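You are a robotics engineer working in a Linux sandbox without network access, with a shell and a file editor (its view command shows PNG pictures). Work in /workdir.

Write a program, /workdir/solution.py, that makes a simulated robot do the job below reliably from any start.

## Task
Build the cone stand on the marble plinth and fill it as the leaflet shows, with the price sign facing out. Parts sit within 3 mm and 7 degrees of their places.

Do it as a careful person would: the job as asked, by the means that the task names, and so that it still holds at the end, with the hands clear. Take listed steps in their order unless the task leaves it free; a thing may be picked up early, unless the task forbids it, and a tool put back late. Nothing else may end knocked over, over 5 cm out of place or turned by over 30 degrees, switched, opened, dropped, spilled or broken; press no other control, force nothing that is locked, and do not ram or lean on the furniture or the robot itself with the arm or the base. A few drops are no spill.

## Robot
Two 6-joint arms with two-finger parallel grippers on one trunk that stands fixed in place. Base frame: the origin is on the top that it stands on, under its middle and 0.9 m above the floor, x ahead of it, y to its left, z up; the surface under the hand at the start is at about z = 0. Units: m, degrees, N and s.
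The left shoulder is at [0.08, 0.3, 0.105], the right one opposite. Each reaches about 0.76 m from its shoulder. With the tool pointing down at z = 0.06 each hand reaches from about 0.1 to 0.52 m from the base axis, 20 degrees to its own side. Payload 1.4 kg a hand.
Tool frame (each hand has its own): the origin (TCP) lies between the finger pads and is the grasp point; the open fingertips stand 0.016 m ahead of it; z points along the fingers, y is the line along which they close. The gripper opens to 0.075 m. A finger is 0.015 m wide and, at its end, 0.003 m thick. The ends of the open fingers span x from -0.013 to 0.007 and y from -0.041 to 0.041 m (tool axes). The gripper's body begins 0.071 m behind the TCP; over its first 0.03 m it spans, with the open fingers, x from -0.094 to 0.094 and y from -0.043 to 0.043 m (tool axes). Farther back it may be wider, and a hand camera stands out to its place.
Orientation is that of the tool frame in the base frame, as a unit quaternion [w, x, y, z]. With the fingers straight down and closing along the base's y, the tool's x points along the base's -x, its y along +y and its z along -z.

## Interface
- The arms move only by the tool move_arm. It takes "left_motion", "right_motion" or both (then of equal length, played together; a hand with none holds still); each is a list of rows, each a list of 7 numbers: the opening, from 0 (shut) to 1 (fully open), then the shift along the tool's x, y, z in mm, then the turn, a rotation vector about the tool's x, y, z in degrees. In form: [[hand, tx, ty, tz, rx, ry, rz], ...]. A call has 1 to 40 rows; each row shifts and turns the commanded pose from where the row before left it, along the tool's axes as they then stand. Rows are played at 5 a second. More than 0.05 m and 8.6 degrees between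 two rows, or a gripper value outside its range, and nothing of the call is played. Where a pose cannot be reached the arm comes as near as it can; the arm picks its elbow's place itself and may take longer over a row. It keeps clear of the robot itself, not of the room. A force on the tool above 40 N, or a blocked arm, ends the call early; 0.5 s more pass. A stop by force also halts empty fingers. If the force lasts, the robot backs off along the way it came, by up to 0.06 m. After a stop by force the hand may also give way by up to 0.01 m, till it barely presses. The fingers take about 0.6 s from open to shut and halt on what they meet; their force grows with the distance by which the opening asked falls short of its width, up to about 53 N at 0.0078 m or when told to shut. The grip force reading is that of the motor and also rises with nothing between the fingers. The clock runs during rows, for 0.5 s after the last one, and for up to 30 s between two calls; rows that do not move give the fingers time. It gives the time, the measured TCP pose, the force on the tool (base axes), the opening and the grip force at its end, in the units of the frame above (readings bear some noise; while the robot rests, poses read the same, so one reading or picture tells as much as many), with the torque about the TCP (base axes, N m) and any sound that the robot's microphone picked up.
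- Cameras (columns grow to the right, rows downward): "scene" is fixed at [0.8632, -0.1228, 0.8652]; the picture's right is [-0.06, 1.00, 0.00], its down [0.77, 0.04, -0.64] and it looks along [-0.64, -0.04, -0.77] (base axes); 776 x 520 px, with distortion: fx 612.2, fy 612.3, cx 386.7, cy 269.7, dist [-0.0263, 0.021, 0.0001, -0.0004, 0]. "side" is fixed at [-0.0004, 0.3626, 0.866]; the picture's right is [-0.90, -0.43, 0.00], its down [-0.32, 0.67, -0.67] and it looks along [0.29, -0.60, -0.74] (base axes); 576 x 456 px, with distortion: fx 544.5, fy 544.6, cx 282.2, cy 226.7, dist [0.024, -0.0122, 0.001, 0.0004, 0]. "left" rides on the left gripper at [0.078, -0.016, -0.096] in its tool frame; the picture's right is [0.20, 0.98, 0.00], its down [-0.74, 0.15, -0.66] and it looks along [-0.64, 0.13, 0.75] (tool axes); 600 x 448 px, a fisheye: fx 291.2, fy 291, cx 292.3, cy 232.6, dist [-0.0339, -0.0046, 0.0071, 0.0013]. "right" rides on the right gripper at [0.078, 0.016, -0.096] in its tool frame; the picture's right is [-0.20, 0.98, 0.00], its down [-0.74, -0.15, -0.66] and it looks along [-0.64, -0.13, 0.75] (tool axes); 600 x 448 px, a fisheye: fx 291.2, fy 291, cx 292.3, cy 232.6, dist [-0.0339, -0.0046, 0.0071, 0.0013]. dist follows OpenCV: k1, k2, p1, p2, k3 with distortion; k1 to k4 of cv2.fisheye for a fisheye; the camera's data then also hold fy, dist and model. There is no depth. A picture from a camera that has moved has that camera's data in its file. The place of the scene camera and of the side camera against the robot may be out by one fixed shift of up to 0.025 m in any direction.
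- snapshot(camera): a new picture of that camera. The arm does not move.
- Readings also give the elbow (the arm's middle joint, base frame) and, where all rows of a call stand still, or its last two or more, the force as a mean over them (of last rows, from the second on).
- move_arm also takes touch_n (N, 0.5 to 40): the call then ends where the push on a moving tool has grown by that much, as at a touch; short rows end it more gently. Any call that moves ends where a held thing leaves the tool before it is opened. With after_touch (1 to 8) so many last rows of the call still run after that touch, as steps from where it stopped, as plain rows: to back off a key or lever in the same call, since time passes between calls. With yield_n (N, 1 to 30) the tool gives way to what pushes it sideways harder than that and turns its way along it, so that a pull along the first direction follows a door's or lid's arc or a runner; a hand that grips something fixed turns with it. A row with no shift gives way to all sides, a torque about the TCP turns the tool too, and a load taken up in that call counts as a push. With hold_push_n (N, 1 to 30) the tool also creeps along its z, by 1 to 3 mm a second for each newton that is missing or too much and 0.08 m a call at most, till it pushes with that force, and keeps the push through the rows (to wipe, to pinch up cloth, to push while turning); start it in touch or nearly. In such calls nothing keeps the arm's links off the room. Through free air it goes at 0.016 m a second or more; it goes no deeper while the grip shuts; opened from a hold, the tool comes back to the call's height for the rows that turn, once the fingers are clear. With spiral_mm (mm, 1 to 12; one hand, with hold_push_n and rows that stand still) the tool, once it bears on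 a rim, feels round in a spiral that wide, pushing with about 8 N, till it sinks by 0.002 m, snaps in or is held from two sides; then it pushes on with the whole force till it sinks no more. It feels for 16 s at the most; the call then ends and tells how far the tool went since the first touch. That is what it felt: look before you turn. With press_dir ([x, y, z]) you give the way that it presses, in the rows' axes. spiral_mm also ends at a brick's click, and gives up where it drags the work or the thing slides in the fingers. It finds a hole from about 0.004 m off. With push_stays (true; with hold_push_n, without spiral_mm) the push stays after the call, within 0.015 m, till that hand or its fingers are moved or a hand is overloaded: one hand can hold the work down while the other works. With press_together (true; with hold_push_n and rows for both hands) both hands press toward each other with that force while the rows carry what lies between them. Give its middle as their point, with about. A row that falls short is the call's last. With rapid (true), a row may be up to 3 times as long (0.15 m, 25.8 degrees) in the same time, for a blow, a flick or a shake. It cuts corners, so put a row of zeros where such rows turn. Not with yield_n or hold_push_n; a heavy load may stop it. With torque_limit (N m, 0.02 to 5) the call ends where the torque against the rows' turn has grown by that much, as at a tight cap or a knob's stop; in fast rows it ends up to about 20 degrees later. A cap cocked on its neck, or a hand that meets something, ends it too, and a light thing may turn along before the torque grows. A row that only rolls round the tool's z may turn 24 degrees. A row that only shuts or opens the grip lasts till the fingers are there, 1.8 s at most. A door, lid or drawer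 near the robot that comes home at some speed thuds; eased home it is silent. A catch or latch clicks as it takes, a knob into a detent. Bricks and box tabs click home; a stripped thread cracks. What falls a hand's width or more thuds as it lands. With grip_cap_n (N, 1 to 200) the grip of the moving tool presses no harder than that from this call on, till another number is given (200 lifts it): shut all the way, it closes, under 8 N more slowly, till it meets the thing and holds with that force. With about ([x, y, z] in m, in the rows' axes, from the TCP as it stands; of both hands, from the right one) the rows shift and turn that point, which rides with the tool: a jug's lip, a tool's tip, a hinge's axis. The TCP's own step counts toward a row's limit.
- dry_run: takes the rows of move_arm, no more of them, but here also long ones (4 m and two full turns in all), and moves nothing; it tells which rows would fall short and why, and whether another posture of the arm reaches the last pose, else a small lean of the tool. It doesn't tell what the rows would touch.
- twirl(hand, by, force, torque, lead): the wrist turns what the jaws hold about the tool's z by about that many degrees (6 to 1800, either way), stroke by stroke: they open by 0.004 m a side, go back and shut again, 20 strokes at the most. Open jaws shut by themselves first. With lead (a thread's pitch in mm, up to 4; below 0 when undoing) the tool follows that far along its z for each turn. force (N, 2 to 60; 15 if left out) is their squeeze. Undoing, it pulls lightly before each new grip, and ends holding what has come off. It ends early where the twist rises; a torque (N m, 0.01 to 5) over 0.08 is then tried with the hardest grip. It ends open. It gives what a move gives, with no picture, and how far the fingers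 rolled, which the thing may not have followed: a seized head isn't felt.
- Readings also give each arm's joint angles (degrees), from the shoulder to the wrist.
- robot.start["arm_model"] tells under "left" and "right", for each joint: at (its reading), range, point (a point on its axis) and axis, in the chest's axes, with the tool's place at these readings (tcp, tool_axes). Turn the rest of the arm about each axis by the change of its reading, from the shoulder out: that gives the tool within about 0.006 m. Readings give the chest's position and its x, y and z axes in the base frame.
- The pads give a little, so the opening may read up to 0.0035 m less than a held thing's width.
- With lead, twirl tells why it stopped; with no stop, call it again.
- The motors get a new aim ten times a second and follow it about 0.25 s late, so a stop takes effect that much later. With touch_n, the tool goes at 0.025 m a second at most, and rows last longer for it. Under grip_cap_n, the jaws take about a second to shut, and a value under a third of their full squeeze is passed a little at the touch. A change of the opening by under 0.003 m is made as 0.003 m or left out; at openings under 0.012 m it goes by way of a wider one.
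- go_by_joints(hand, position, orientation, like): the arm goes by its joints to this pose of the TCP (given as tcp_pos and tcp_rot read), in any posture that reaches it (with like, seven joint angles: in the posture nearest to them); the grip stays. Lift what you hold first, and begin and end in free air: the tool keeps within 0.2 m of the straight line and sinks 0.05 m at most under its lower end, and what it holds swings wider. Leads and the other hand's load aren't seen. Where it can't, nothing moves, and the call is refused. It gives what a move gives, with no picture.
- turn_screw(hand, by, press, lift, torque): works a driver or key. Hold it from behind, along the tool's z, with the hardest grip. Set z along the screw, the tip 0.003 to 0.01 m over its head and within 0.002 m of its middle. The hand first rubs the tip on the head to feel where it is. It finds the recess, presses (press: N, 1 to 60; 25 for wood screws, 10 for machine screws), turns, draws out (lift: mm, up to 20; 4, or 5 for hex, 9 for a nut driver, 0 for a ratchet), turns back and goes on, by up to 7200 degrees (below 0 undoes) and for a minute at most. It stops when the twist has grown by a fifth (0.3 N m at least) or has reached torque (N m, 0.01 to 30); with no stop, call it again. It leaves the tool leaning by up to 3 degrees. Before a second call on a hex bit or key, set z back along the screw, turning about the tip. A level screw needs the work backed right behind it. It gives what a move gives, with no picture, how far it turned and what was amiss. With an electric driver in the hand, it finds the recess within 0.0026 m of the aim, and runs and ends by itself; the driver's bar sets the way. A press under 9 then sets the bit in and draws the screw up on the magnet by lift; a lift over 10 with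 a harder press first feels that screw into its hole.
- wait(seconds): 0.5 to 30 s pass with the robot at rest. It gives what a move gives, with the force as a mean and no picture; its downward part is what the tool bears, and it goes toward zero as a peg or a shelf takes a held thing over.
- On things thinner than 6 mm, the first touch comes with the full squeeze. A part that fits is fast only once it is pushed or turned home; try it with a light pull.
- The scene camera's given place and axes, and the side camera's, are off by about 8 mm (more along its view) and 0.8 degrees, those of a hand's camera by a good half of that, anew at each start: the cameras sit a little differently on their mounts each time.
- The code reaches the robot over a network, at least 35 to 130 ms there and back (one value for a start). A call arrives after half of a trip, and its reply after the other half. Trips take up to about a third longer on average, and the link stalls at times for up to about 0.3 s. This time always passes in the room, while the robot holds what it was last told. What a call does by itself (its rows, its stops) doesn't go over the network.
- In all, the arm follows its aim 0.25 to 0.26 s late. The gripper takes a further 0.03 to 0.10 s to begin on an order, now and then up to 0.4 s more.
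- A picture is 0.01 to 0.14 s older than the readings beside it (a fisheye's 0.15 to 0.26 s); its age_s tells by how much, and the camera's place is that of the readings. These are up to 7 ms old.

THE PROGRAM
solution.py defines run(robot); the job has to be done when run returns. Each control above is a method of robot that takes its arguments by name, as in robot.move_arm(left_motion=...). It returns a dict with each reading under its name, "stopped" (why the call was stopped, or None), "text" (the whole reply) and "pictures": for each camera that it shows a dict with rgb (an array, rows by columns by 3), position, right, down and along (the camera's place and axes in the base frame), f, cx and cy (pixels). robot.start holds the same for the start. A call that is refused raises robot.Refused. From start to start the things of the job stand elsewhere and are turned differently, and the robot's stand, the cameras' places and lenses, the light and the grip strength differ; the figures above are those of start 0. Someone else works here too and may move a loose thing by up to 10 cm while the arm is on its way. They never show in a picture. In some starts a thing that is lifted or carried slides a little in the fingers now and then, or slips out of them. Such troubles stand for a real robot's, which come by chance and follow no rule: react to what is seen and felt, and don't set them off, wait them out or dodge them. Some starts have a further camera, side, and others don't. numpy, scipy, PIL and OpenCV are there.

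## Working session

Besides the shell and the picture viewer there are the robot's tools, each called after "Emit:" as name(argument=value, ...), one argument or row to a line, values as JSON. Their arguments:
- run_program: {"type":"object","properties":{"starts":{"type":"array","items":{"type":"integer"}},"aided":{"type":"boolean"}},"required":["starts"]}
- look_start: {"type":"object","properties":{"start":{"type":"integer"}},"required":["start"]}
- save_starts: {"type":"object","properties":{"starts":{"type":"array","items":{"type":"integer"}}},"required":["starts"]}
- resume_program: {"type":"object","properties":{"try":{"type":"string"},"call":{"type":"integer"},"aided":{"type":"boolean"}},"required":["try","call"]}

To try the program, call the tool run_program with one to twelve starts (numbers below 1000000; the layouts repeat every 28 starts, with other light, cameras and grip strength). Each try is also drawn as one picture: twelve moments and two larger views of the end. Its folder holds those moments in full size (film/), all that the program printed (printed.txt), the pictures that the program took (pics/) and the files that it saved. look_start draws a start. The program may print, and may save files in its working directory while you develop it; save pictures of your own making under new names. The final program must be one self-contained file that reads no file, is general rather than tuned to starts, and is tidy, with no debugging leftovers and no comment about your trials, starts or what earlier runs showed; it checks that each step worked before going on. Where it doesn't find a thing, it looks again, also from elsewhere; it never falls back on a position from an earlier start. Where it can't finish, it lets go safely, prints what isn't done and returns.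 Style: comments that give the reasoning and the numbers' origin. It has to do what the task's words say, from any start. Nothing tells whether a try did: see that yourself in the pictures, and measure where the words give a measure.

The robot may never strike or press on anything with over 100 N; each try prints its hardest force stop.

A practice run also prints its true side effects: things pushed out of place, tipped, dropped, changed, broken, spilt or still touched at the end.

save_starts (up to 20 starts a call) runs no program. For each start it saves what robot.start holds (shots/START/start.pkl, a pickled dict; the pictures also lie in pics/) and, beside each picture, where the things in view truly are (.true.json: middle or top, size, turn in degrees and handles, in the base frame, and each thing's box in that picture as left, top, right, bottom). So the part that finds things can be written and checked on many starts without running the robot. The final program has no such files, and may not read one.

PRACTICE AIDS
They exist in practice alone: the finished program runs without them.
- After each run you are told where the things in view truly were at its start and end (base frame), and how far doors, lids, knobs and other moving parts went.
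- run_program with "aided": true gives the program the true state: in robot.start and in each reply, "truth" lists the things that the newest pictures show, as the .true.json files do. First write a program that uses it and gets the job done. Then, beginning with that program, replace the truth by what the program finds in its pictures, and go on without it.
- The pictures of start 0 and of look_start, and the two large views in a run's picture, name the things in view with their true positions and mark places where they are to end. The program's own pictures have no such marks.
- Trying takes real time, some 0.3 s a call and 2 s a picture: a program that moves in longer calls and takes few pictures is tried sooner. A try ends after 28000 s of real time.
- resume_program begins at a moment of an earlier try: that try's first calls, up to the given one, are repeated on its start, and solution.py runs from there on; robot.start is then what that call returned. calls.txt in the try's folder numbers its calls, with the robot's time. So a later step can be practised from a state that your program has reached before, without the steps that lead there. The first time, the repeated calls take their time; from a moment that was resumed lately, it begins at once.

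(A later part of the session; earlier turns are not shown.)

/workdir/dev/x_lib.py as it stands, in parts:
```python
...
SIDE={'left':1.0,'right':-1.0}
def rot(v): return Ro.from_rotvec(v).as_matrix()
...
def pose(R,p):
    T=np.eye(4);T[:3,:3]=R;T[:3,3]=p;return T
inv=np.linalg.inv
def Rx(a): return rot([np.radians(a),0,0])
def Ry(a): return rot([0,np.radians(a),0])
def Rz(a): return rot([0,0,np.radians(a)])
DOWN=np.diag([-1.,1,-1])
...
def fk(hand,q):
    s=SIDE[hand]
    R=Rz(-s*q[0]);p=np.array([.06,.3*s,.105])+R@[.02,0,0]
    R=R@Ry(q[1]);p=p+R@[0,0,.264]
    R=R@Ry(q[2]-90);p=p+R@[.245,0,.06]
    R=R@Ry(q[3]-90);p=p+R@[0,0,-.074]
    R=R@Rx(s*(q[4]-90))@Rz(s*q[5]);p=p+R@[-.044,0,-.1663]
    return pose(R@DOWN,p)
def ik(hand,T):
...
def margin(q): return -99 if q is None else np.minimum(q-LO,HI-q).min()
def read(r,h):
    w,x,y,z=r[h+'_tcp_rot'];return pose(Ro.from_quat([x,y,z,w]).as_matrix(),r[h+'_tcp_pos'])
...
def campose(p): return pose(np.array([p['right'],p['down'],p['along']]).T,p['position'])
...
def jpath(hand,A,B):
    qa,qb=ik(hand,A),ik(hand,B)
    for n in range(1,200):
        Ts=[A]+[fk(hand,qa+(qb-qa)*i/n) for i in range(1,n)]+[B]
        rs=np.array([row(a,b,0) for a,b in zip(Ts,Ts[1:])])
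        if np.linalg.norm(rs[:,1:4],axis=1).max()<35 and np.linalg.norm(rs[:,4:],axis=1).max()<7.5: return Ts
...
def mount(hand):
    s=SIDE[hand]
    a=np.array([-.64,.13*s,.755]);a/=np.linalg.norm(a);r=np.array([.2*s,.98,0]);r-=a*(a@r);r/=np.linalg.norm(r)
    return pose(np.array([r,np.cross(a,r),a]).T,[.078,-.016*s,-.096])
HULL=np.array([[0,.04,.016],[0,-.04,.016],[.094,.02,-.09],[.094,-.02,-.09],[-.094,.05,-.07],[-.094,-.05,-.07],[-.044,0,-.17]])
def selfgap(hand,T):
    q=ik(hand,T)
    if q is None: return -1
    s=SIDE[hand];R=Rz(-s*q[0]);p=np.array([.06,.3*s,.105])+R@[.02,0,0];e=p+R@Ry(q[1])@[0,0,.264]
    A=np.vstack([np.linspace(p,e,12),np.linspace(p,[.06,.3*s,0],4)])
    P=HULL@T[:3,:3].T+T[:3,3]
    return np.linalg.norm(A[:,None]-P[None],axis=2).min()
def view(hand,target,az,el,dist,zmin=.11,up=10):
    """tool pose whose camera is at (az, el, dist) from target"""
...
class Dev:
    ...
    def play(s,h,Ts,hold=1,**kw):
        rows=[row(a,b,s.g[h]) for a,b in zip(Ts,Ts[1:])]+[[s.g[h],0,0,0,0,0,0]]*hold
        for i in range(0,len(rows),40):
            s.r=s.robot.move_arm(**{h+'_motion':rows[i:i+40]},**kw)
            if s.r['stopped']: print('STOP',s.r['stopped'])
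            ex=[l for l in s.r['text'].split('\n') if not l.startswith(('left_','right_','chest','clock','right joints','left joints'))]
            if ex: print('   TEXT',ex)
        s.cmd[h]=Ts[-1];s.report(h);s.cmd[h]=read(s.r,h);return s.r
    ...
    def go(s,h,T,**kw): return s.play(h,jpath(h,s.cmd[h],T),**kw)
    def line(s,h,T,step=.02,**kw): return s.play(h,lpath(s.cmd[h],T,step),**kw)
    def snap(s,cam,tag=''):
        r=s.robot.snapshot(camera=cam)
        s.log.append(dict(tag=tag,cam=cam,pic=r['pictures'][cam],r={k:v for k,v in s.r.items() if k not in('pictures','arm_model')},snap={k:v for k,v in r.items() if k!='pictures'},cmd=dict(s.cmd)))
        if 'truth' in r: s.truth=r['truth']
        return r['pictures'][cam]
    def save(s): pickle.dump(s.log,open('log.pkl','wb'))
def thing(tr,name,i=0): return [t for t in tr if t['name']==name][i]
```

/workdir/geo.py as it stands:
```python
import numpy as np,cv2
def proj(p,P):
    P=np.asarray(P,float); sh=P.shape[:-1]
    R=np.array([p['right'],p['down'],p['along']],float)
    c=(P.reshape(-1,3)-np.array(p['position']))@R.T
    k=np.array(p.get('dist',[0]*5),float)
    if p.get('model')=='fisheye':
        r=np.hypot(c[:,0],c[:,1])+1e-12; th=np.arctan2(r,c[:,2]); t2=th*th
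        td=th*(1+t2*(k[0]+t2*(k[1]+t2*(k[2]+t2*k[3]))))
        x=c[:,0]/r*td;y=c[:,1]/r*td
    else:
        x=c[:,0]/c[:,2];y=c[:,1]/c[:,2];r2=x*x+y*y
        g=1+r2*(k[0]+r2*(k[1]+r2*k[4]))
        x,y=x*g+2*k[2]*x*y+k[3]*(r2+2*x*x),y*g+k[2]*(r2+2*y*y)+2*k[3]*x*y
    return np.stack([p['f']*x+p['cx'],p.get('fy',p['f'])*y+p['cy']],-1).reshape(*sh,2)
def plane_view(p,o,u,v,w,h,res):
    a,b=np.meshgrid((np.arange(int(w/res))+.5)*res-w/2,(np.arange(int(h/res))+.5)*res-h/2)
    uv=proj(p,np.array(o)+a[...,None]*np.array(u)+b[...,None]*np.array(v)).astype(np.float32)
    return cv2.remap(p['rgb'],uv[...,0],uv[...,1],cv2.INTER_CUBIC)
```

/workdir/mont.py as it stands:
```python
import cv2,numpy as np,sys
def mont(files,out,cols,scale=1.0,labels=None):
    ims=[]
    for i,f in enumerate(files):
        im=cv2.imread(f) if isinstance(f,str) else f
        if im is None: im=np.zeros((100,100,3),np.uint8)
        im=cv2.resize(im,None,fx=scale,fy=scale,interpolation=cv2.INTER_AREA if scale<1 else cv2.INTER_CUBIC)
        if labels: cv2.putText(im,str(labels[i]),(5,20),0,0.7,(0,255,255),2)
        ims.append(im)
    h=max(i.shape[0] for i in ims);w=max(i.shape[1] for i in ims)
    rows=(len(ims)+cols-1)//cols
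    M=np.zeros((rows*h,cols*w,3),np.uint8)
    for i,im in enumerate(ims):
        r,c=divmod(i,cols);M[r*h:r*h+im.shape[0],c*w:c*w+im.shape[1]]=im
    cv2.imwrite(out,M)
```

```bash
cd /workdir/dev && cat > x_cal18.py <<'E'
CAL={'left':dict(off=[-1.22,.24,.36,.32,-.39,-3.27],comp=[0,.05,.07,.73,.58,0],mount=[-1.35,-3.64,-11.89,-.31,-.22,.04],base=[2.77,-.27,-2.15,.24,-1.26,-.87]),
'right':dict(off=[-.99,.01,.21,.63,1.24,-5.27],comp=[0,.08,.12,.61,-.05,0],mount=[-.13,-1.29,12.59,-.4,.36,.14],base=[2.35,3.78,-3.,-.18,-1.05,.99])}
SC=np.array([.001]*3+[np.pi/180]*3)
def ex(v): return pose(rot(v[3:]),v[:3])
def frames(hand,q):
    s=SIDE[hand];F=[]
    p=np.array([.06,.3*s,.105]);F.append((p,np.array([0,0,-s])))
    R=Rz(-s*q[0]);p=p+R@[.02,0,0];F.append((p,R[:,1]))
    R=R@Ry(q[1]);p=p+R@[0,0,.264];F.append((p,R[:,1]))
    R=R@Ry(q[2]-90);p=p+R@[.245,0,.06];F.append((p,R[:,1]))
    R=R@Ry(q[3]-90);p=p+R@[0,0,-.074];F.append((p,s*R[:,0]))
    R=R@Rx(s*(q[4]-90));F.append((p,s*R[:,2]));c=p+R@[0,0,-.06]
    return F,c
def grav(hand,q):
    F,c=frames(hand,q);P=[f[0] for f in F]
    M=[(1,1.2,(P[1]+P[2])/2),(2,1.0,(P[2]+P[3])/2),(3,.4,P[4]),(5,.9,c)]
    return np.array([sum(np.cross(x-p,[0,0,-9.8*m])@a for j,m,x in M if j>=i) for i,(p,a) in enumerate(F)])
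def true_of(h,T):
    q=ik(h,T);c=CAL[h];return ex(c['base']*SC)@fk(h,q+c['off']+c['comp']*grav(h,q))
def read_of(h,T):
    c=CAL[h];q=ik(h,inv(ex(c['base']*SC))@T)
    if q is None: return None
    q=q-c['off'];return fk(h,q-c['comp']*grav(h,q))
def cam_of(h,r,p): return true_of(h,read(r,h))@inv(read(r,h))@campose(p)@ex(CAL[h]['mount']*SC)
def ok(h,T,zmin=.11):
    P=HULL@T[:3,:3].T+T[:3,3]
    return margin(ik(h,T))>3 and selfgap(h,T)>.08 and P[:,2].min()>zmin and ((P[:,0]-.6*P[:,2])[P[:,1]<.04]<.385).all() and P[:,0].min()>.06 and P[:,0].max()<.6
def settle(D,h,T,n=2):
    for i in range(n): D.line(h,read_of(h,T))
def views(D,h,tag,P,n,rng,els,ds,zmin,azs=(0,360)):
    for it in range(6000):
        if n==0: return
        az=rng.uniform(*azs);el=rng.uniform(*els);d=rng.uniform(*ds)
        dv=np.array([np.cos(np.radians(el))*np.cos(np.radians(az)),np.cos(np.radians(el))*np.sin(np.radians(az)),np.sin(np.radians(el))])
        a=-dv;r=np.cross([0,0,1.],a);r/=np.linalg.norm(r)
        R=np.array([r,np.cross(a,r),a]).T@Rz(rng.uniform(0,360))@Rx(-rng.uniform(12,25))
        T=read_of(h,pose(R,P+dv*d)@inv(mount(h)))
        if T is None or not ok(h,T,zmin): continue
        if not all(ok(h,X,zmin-.01) for X in jpath(h,D.cmd[h],T)[1:]): continue
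        D.go(h,T);D.snap(h,tag);n-=1
    print('too few views',tag,n)
E
cat > x3.py <<'E'
def run(robot):
    D=Dev(robot);tr=robot.start['truth'];rng=np.random.default_rng(1)
    c=lambda n,i=0:np.array(thing(tr,n,i)['centre'])
    try:
        for h in SIDE:
            q=ik(h,D.cmd[h]);q[3]-=25;D.go(h,fk(h,q))
        park={h:fk(h,[-30*1 ,-10,100,40,90,0]) for h in SIDE}
        for h in SIDE: D.go(h,park[h])
        views(D,'right','S',c('white holed shelf'),4,rng,(60,88),(.17,.24),.12)
        views(D,'right','U',c('pink upright')+[.045,0,0],4,rng,(25,50),(.14,.2),.12,(60,130))
        views(D,'right','G',c('price sign'),3,rng,(25,55),(.12,.2),.115,(110,200))
        D.go('right',park['right'])
        views(D,'left','B',c('wooden cone board'),4,rng,(50,88),(.24,.34),.12)
        views(D,'left','C',c('green snack cone'),3,rng,(40,88),(.13,.2),.09)
        views(D,'left','L',np.array([.5,-.2,.12]),2,rng,(5,30),(.38,.5),.12,(110,170))
        for h in ('left','right'):
            if h=='right': D.go('left',park['left']);D.go(h,fk(h,[30,-5,95,60,90,0]))
            T=read_of(h,pose(Rz(-60*SIDE[h])@DOWN,[.17,-.022+.03*SIDE[h],.06]));U=T.copy();U[2,3]+=.08
            D.go(h,U);D.line(h,T)
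            for g in (1,.6,.3,0):
                D.g[h]=g;D.play(h,[D.cmd[h]],hold=2);D.snap(h,'F')
            D.g[h]=1;D.line(h,U)
        h='right'
        D.go(h,fk(h,[0,-5,90,60,90,0]))
        T=pose(Rz(5)@DOWN,c('pink upright',1)+[0,0,.036]);U=T.copy();U[2,3]+=.05
        D.g[h]=.4;D.go(h,read_of(h,U));settle(D,h,U,1);D.snap(h,'pre');settle(D,h,T);D.snap(h,'at')
        D.g[h]=0;D.play(h,[D.cmd[h]],hold=3);D.snap(h,'held');D.line(h,read_of(h,U),step=.005);D.snap(h,'held')
        V=U.copy();V[2,3]=.165;D.line(h,read_of(h,V))
        V=pose(Rz(0)@DOWN,[.26,-.14,.15]);D.go(h,read_of(h,V));D.snap(h,'held');D.snap('scene','held');D.snap('side','held')
        for az,el,d in [(90,10,.26),(100,25,.27),(75,20,.28)]:
            W=view('left',[.26,-.14,.13],az,el,d,zmin=.07,up=15)
            if W is not None: D.go('left',W);D.snap('left','see')
    finally: D.save()
E
cat x_lib.py x_cal18.py x3.py > ../solution.py
```

```text
(no output)
```

Emit:
run_program(
  starts=[18],
  aided=true,
)

```text
start 18: the program ran to its end; ended at 130 s after 87 calls; force stops 0; side effects: cone upright is still touched; picture: runs/006_start18/film.png
truly, at the start (base frame, m): marble plinth middle [0.183, -0.022, 0.011], turned -87.0 degrees; pink upright middle [0.22, -0.536, 0.054], turned 5.0 degrees; pink upright middle [0.309, -0.528, 0.054], turned 5.0 degrees; white holed shelf middle [0.288, -0.409, 0.028], turned 5.0 degrees; price sign middle [0.399, -0.519, 0.036], turned -85.0 degrees; red snack cone middle [0.423, 0.286, 0.027], turned -38.0 degrees; yellow snack cone middle [0.502, 0.269, 0.027], turned 102.0 degrees; green snack cone middle [0.517, 0.112, 0.027], turned -69.0 degrees; water bottle cap middle [0.382, 0.312, 0.007], turned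 -90.0 degrees; wooden cone board middle [0.438, 0.159, 0.03], turned -92.0 degrees; wooden parts board middle [0.293, -0.459, 0.012], turned -85.0 degrees; water bottle middle [0.678, 0.204, 0.106], turned -98.0 degrees
truly, at the end (base frame, m): marble plinth middle [0.183, -0.022, 0.011], turned -87.0 degrees; pink upright middle [0.22, -0.536, 0.054], turned 5.0 degrees; pink upright middle [0.259, -0.14, 0.118], turned 0.0 degrees; white holed shelf middle [0.288, -0.409, 0.028], turned 5.0 degrees; price sign middle [0.399, -0.519, 0.036], turned -85.0 degrees; red snack cone middle [0.423, 0.286, 0.027], turned -38.0 degrees; yellow snack cone middle [0.502, 0.269, 0.027], turned 102.0 degrees; green snack cone middle [0.517, 0.112, 0.027], turned -69.0 degrees; leaflet middle [0.507, -0.213, 0.133], turned -85.0 degrees; wooden cone board middle [0.438, 0.159, 0.03], turned -92.0 degrees; wooden parts board middle [0.293, -0.459, 0.012], turned -85.0 degrees; water bottle cap middle [0.382, 0.312, 0.007], turned -90.0 degrees
4] err [-1.3  0.2  2.2] [-0.3 -0.1 -0.1] F [0.3, 0.1, 1.6] [-0.01, 0.02, -0.01] gap 0.075 0.0
 right t 97.4 p [ 0.1585 -0.0469  0.0664] err [0. 0. 0.] [0. 0. 0.] F [0.2, 0.9, 1.3] [-0.03, -0.01, 0.0] gap 0.075 0.0
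 right t 98.8 p [ 0.1579 -0.0469  0.0649] err [-0.6  0.  -1.5] [0.3 0.3 0.3] F [-0.3, 0.1, 0.2] [-0.05, 0.01, -0.02] gap 0.0449 0.1
 right t 100.1 p [ 0.1576 -0.0468  0.0649] err [-0.3  0.1  0. ] [0. 0. 0.] F [0.6, 0.0, 0.1] [0.01, 0.0, 0.01] gap 0.023 0.1
 right t 101.4 p [ 0.1579 -0.047   0.0648] err [ 0.3 -0.2 -0.1] [0. 0. 0.] F [0.3, 1.8, 2.0] [0.0, 0.0, -0.03] gap 0.0 43.0
 right t 103.2 p [ 0.1593 -0.0469  0.1408] err [-0.5  0.2 -3.4] [-0.4  0.3  0.1] F [0.8, -0.1, -1.2] [-0.02, -0.02, -0.02] gap 0.0749 0.1
 right t 106.4 p [ 0.3957 -0.2985  0.2258] err [-1.9  1.5 -1.2] [0.2 0.7 0.2] F [1.4, 0.8, 0.3] [-0.03, 0.05, 0.0] gap 0.0749 0.1
 right t 108.8 p [ 0.3114 -0.5302  0.1428] err [ 1.4 -0.7  1.9] [-0.4 -1.  -0.3] F [-1.6, 1.8, -0.8] [-0.05, -0.03, -0.02] gap 0.03 0.1
 right t 109.8 p [ 0.3104 -0.5294  0.141 ] err [0.4 0.1 0.1] [0.2 0.2 0. ] F [-1.2, 1.5, -1.8] [-0.03, -0.02, -0.06] gap 0.03 0.0
 right t 111.4 p [ 0.3102 -0.5309  0.0901] err [ 0.2 -0.8 -0.8] [ 0.3  0.1 -0.1] F [1.5, -1.6, 0.1] [0.06, -0.01, -0.02] gap 0.03 0.2
 right t 112.4 p [ 0.3104 -0.5304  0.0901] err [ 0.4 -0.3 -0.8] [0.3 0.2 0. ] F [1.0, -0.2, 0.0] [-0.01, 0.01, -0.03] gap 0.03 0.1
 right t 113.9 p [ 0.3106 -0.5311  0.0902] err [ 0.2 -0.7  0.1] [-0.3 -0.2 -0. ] F [1.1, -1.3, 0.9] [0.01, 0.02, 0.02] gap 0.0053 55.3
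 right t 117.1 p [ 0.3081 -0.5288  0.1401] err [-1.9  0.7 -0.8] [-0.  -0.  -0.1] F [-0.5, 0.3, -1.5] [-0.01, 0.0, -0.01] gap 0.0053 54.6
   TEXT ['right hand out of reach, approached as far as the arm can: row 2 (row 2: joint 4 at its end (1 is at the shoulder); short by 0.004 m and 0.0 degrees)']
 right t 118.2 p [ 0.3099 -0.528   0.1639] err [-0.1  1.2 -1.9] [-0.5 -0.5  0.3] F [2.1, -1.6, 1.8] [0.05, 0.01, 0.01] gap 0.0053 54.7
 right t 121.8 p [ 0.2591 -0.1367  0.1541] err [ 1.3 -1.2  1.5] [ 0.3  0.5 -0.2] F [1.1, -1.2, -0.3] [0.01, 0.0, 0.02] gap 0.0052 55.0
 left t 126.7 p [ 0.2609 -0.0066  0.182 ] err [ 0.7  1.8 -1.4] [ 0.4 -0.3  0.4] F [-0.7, 0.6, -0.1] [0.04, -0.04, 0.05] gap 0.0749 0.0
 left t 128.2 p [ 0.237  -0.0193  0.2195] err [-1.9  0.2 -0.4] [-0.6 -0.3 -0.7] F [-0.6, 0.7, -1.2] [-0.02, -0.02, -0.01] gap 0.0749 0.0
 left t 130.2 p [ 0.286  -0.0046  0.2094] err [-0.5 -2.2 -1.3] [0.7 0.4 0.4] F [1.1, -1.0, 1.6] [0.05, 0.02, 0.01] gap 0.0749 0.1
```

```bash
cd /workdir; grep -n "TEXT\|too few\|STOP" runs/006_start18/printed.txt | cut -c1-250; python3 - <<'E'
import pickle
from mont import *
L=pickle.load(open('runs/006_start18/log.pkl','rb'))
print(len(L),[(i,e['tag'],e['cam']) for i,e in enumerate(L)])
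I=[i for i,e in enumerate(L) if e['tag'] in ('pre','at','held','see') and e['cam'] in('left','right')]
mont([L[i]['pic']['rgb'][...,::-1].copy() for i in I],'v/m0.png',3,1,I)
I=[i for i,e in enumerate(L) if e['tag'] in 'SUGBCL']
mont([L[i]['pic']['rgb'][...,::-1].copy() for i in I],'v/m1.png',5,.6,I)
E
```

```text
14:too few views G 2
48:   TEXT ['right hand out of reach, approached as far as the arm can: row 2 (row 2: joint 4 at its end (1 is at the shoulder); short by 0.004 m and 0.0 degrees)']
36 [(0, 'S', 'right'), (1, 'S', 'right'), (2, 'S', 'right'), (3, 'S', 'right'), (4, 'U', 'right'), (5, 'U', 'right'), (6, 'U', 'right'), (7, 'U', 'right'), (8, 'G', 'right'), (9, 'B', 'left'), (10, 'B', 'left'), (11, 'B', 'left'), (12, 'B', 'left'), (13, 'C', 'left'), (14, 'C', 'left'), (15, 'C', 'left'), (16, 'L', 'left'), (17, 'L', 'left'), (18, 'F', 'left'), (19, 'F', 'left'), (20, 'F', 'left'), (21, 'F', 'left'), (22, 'F', 'right'), (23, 'F', 'right'), (24, 'F', 'right'), (25, 'F', 'right'), (26, 'pre', 'right'), (27, 'at', 'right'), (28, 'held', 'right'), (29, 'held', 'right'), (30, 'held', 'right'), (31, 'held', 'scene'), (32, 'held', 'side'), (33, 'see', 'left'), (34, 'see', 'left'), (35, 'see', 'left')]
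```

View /workdir/v/m0.png

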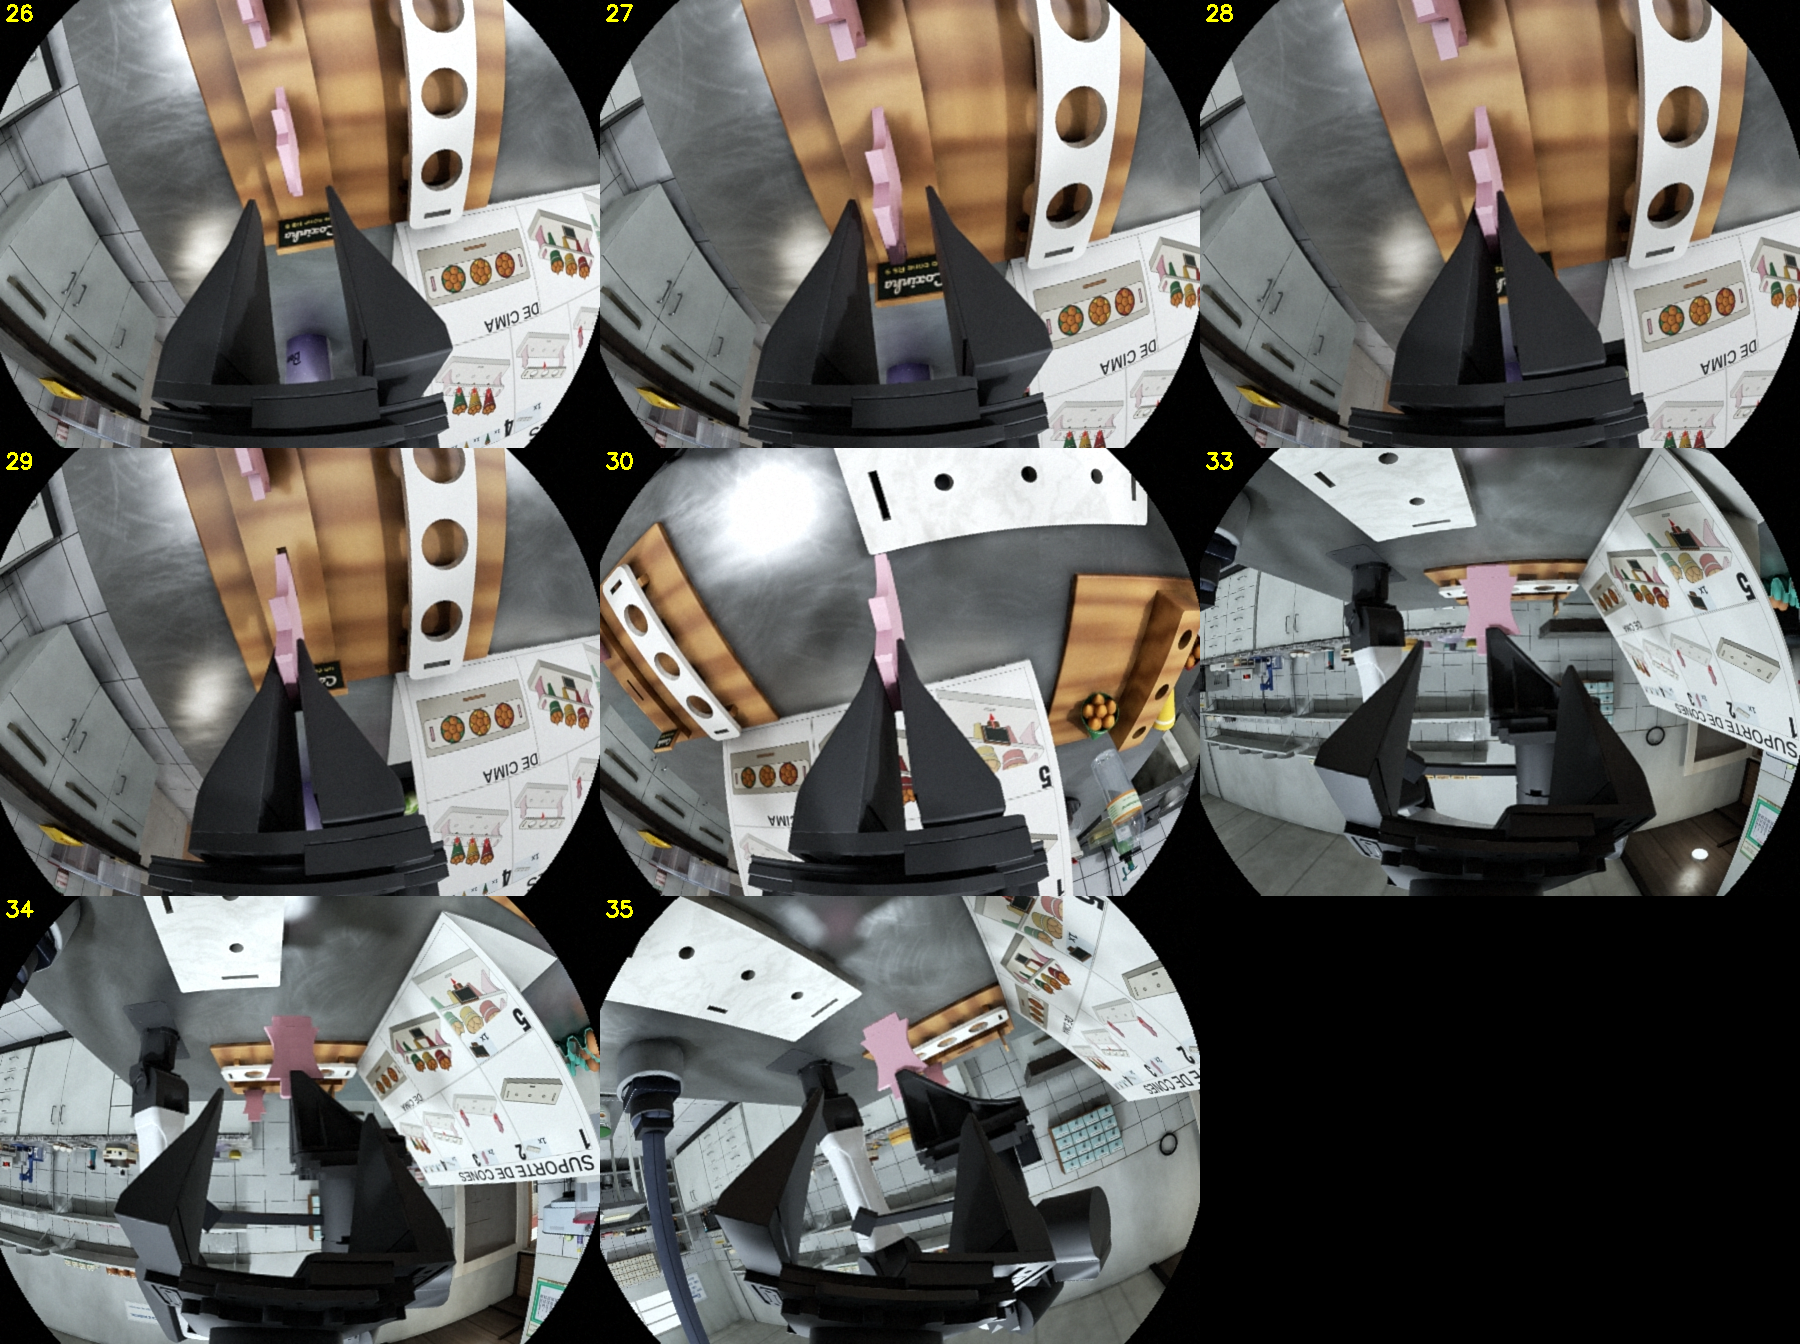

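View /workdir/v/m1.png

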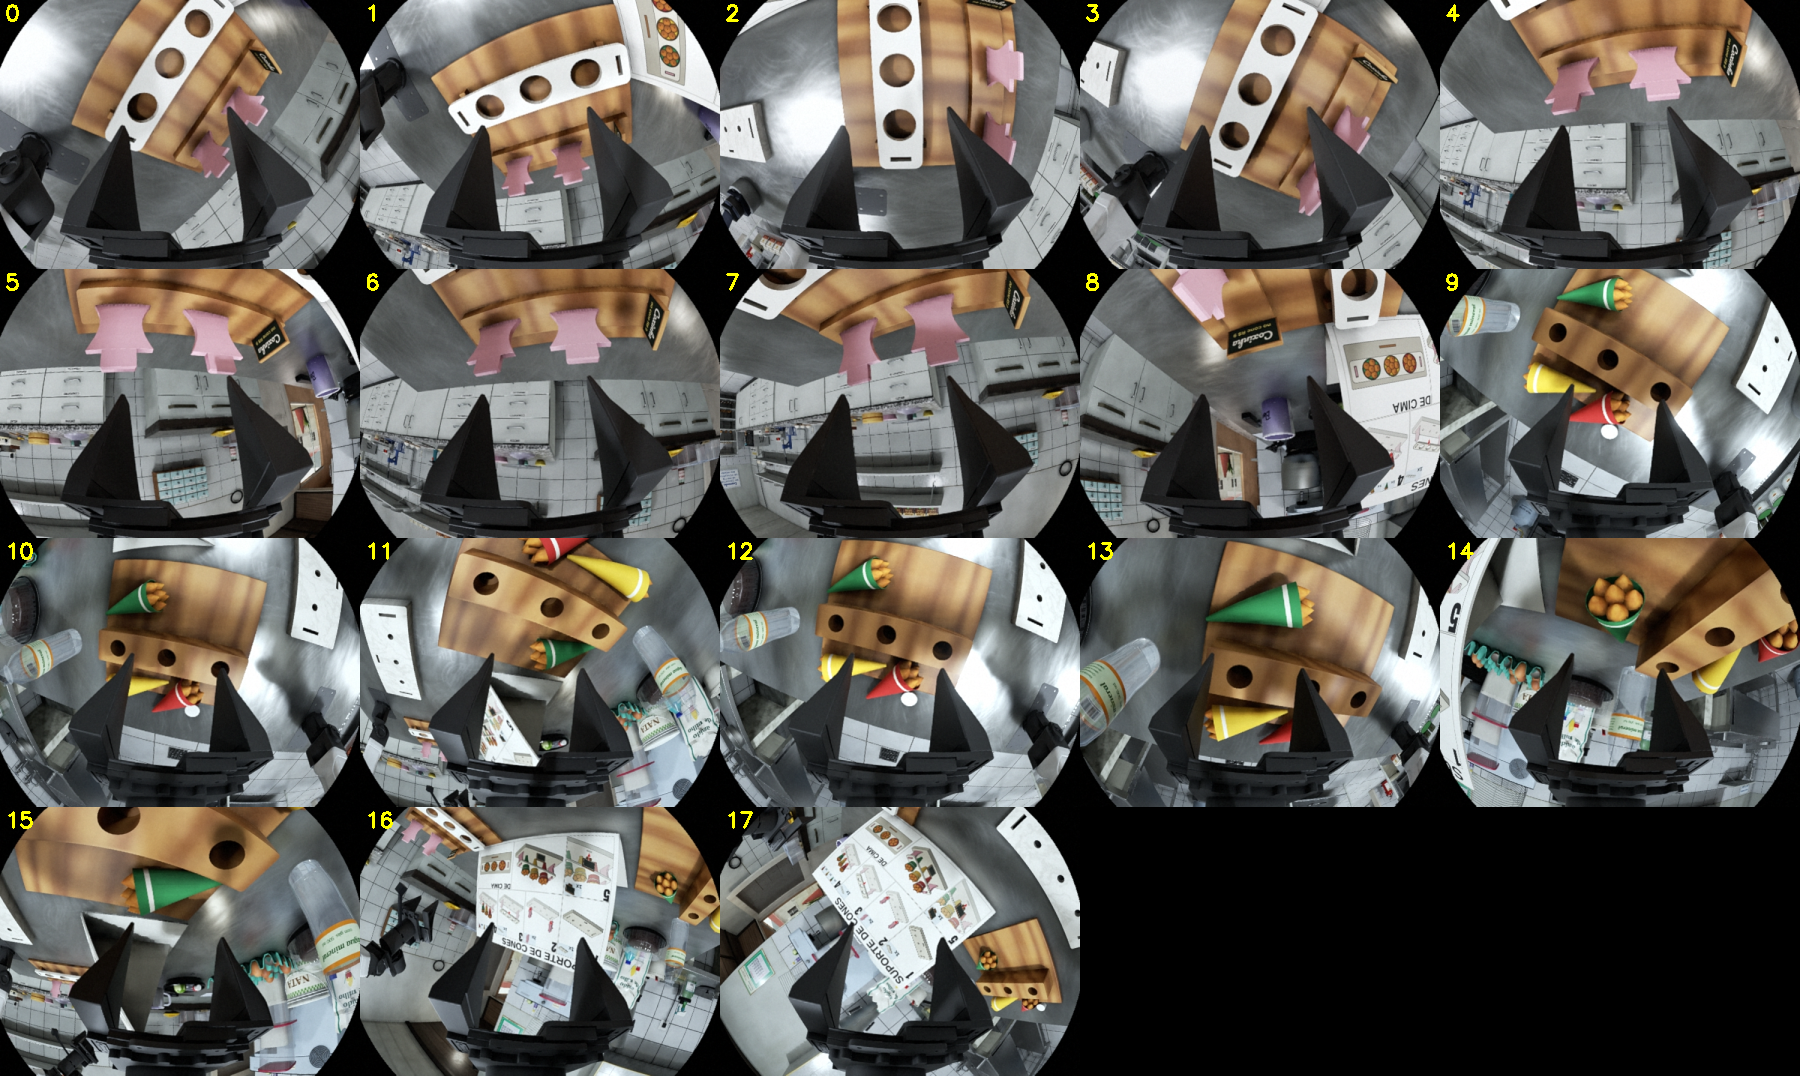

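```bash
cd /workdir; cat >> ana.py <<'E'
exec(open('/workdir/dev/x_cal18.py').read())
def setcam(p,C):
    q=dict(p);q.update(position=C[:3,3],right=C[:3,0],down=C[:3,1],along=C[:3,2]);return q
def grid(p,T,w,h,ppm,step=10,gain=1):
    """view of the plane z=0 of frame T (x right, y up), with a mm grid"""
    im=plane_view(p,T[:3,3],T[:3,0],-T[:3,1],w/1000,h/1000,1/ppm/1000)[...,::-1].copy()
    if gain!=1: im=(255*(im/255.)**(1/gain)).astype(np.uint8)
    ov=im.copy()
    for x in range(-int(w/2//step)*step,int(w/2)+1,step):
        u=int((x+w/2)*ppm);cv2.line(ov,(u,0),(u,im.shape[0]),(255,255,0),1)
    for y in range(-int(h/2//step)*step,int(h/2)+1,step):
        v=int((h/2-y)*ppm);cv2.line(ov,(0,v),(im.shape[1],v),(255,255,0),1)
    im=cv2.addWeighted(im,.75,ov,.25,0)
    for x in range(-int(w/2//step)*step,int(w/2)+1,step):
        if x%(2*step)==0: cv2.putText(im,str(x),(int((x+w/2)*ppm)-8,12),0,.4,(0,0,255),1)
    for y in range(-int(h/2//step)*step,int(h/2)+1,step):
        if y%(2*step)==0: cv2.putText(im,str(y),(0,int((h/2-y)*ppm)+4),0,.4,(0,0,255),1)
    return im
E
cat > a4.py <<'E'
from ana import *
L=pickle.load(open('runs/006_start18/log.pkl','rb'))
pc=lambda i:setcam(L[i]['pic'],cam_of(L[i]['cam'],L[i]['r'],L[i]['pic']))
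U=pose(Rx(90),[.259,-.14+.003,.118])
Tt=true_of('right',read(L[33]['r'],'right'));print(Tt)
U2=pose(Rz(5)@Rx(90),[.22,-.536+.003,.054]);G=pose(Rz(-85)@Rx(90),[.399-.003,-.519,.036])
ims=[grid(pc(33),U,90,110,6,5),grid(pc(35),U,90,110,6,5),grid(pc(5),U2,90,110,6,5),grid(pc(8),G,90,110,6,5),grid(pc(5),G,90,110,6,5),grid(pc(26),G,90,110,6,5)]
mont(ims,'v/m0.png',3,1)
Tp=Tt@pose(np.array([[1,0,0],[0,0,-1],[0,1,0.]]).T@Rz(0),[-.03,0,-.09])
Tp=Tt@pose(np.array([[1,0,0],[0,0,-1],[0,1,0.]]).T,[-.02,0,-.11])
mont([grid(pc(i),Tp,260,300,2.4,10,2) for i in (33,34,35)],'v/m1.png',3,1)
E
python3 a4.py
```

```text
[[-1.      0.0025 -0.0087  0.261 ]
 [ 0.0025  1.      0.0048 -0.1412]
 [ 0.0087  0.0048 -1.      0.1516]
 [ 0.      0.      0.      1.    ]]
```

View /workdir/v/m0.png

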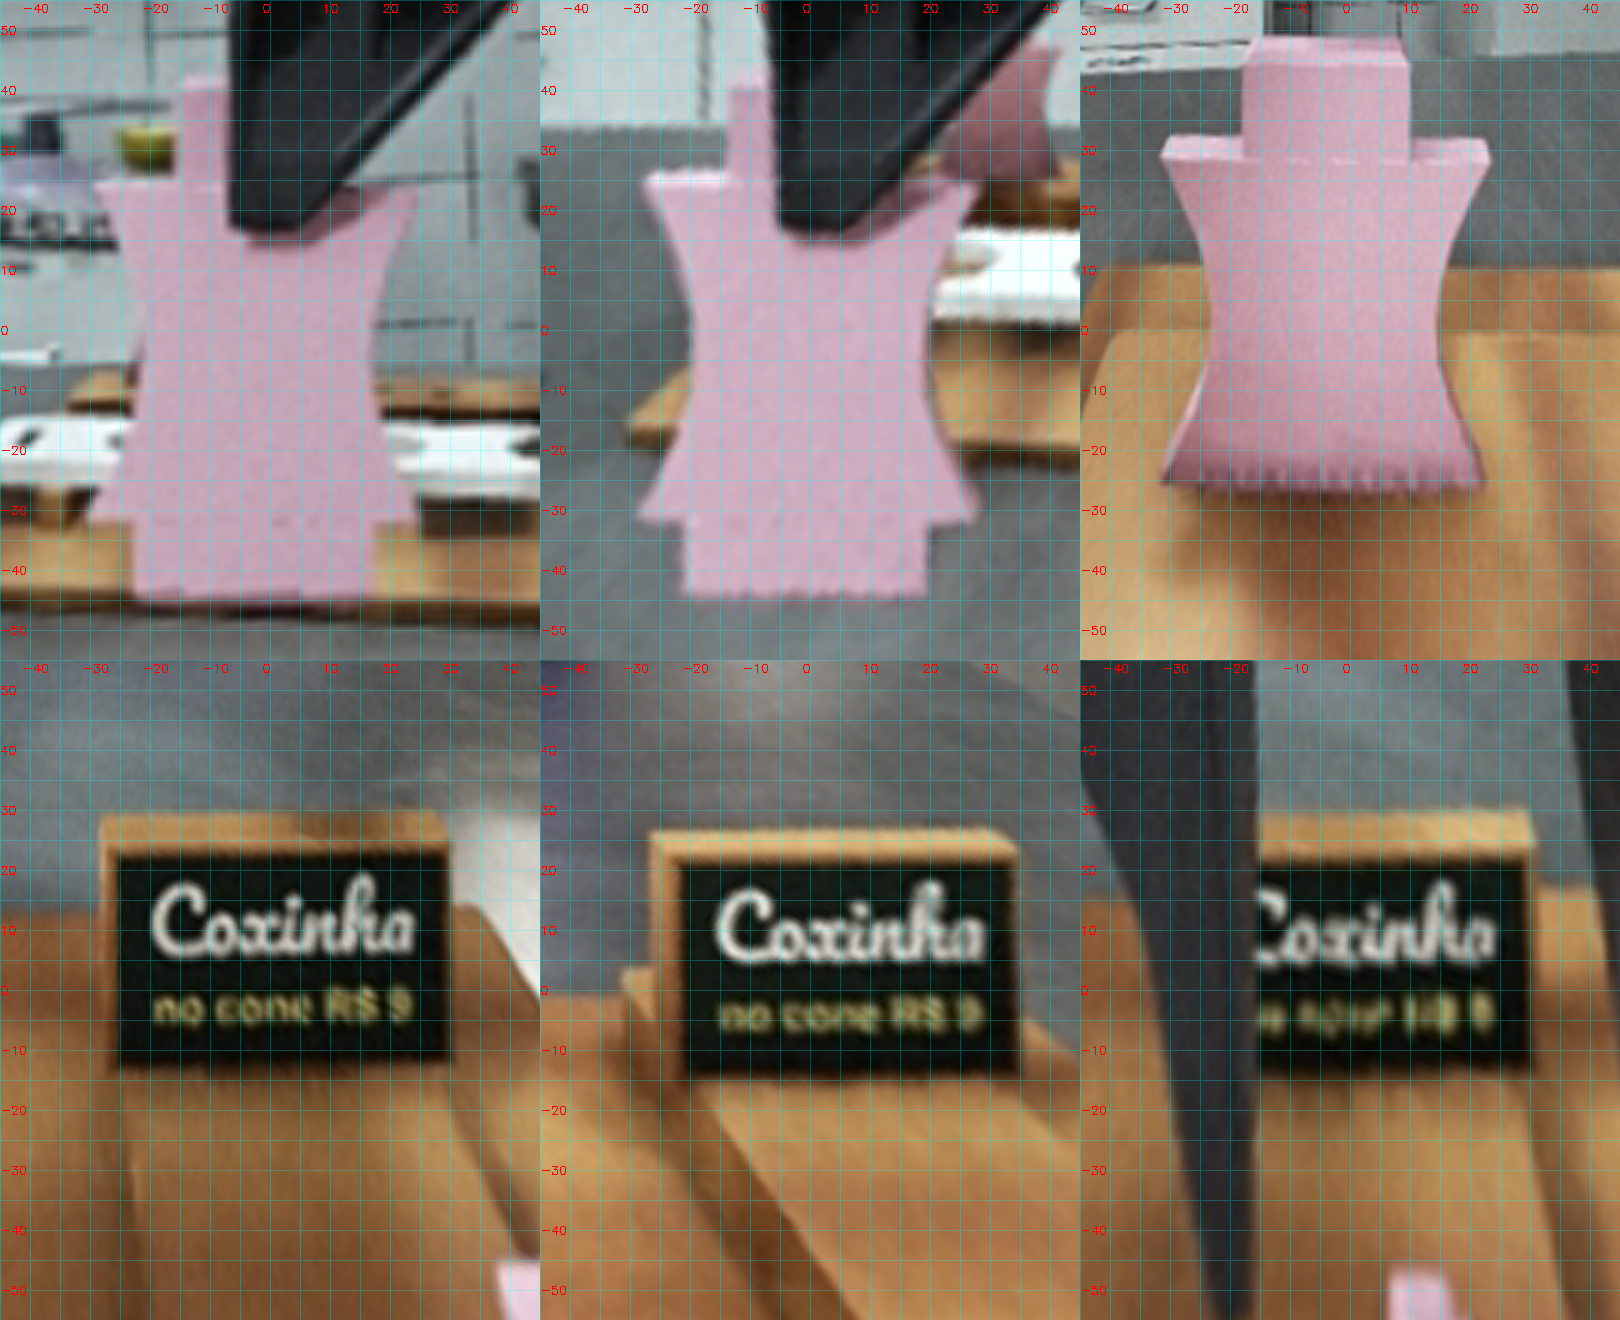

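View /workdir/v/m1.png

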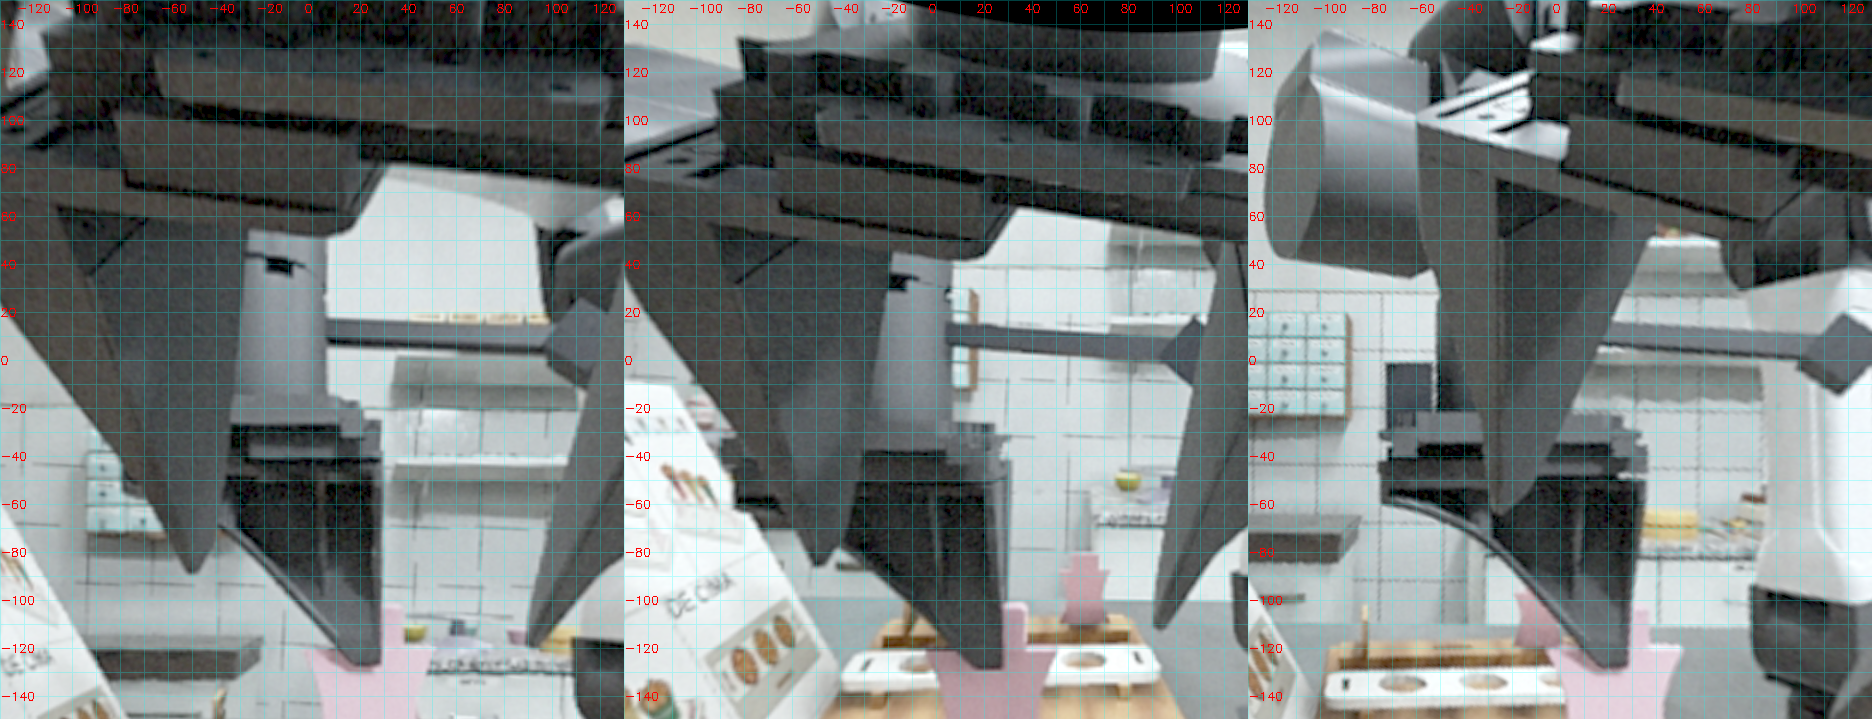

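```bash
cd /workdir; cat > a5.py <<'E'
from ana import *
L=pickle.load(open('runs/006_start18/log.pkl','rb'))
pc=lambda i:setcam(L[i]['pic'],cam_of(L[i]['cam'],L[i]['r'],L[i]['pic']))
ims=[]
for i in (18,21,22,25):
    h=L[i]['cam'];Tt=true_of(h,read(L[i]['r'],h))
    ims.append(grid(pc(i),Tt@pose(np.array([[0,1,0],[0,0,-1],[-1,0,0.]]).T,[.008,0,-.04]),200,130,4.5,10,2.2))
mont(ims,'v/m0.png',2,1)
B=pose(Rz(-85),[.293,-.459,.010]);B2=B.copy();B2[2,3]=.024;B3=B.copy();B3[2,3]=.032
Cb=pose(Rz(-92),[.438,.159,.01]);Cb2=Cb.copy();Cb2[2,3]=.06
mont([grid(pc(1),B,320,320,1.9),grid(pc(3),B2,320,320,1.9),grid(pc(2),B3,320,320,1.9),grid(pc(12),Cb,320,320,1.9),grid(pc(12),Cb2,320,320,1.9),grid(pc(9),Cb2,320,320,1.9)],'v/m1.png',3,1)
E
python3 a5.py
```

```text
(no output)
```

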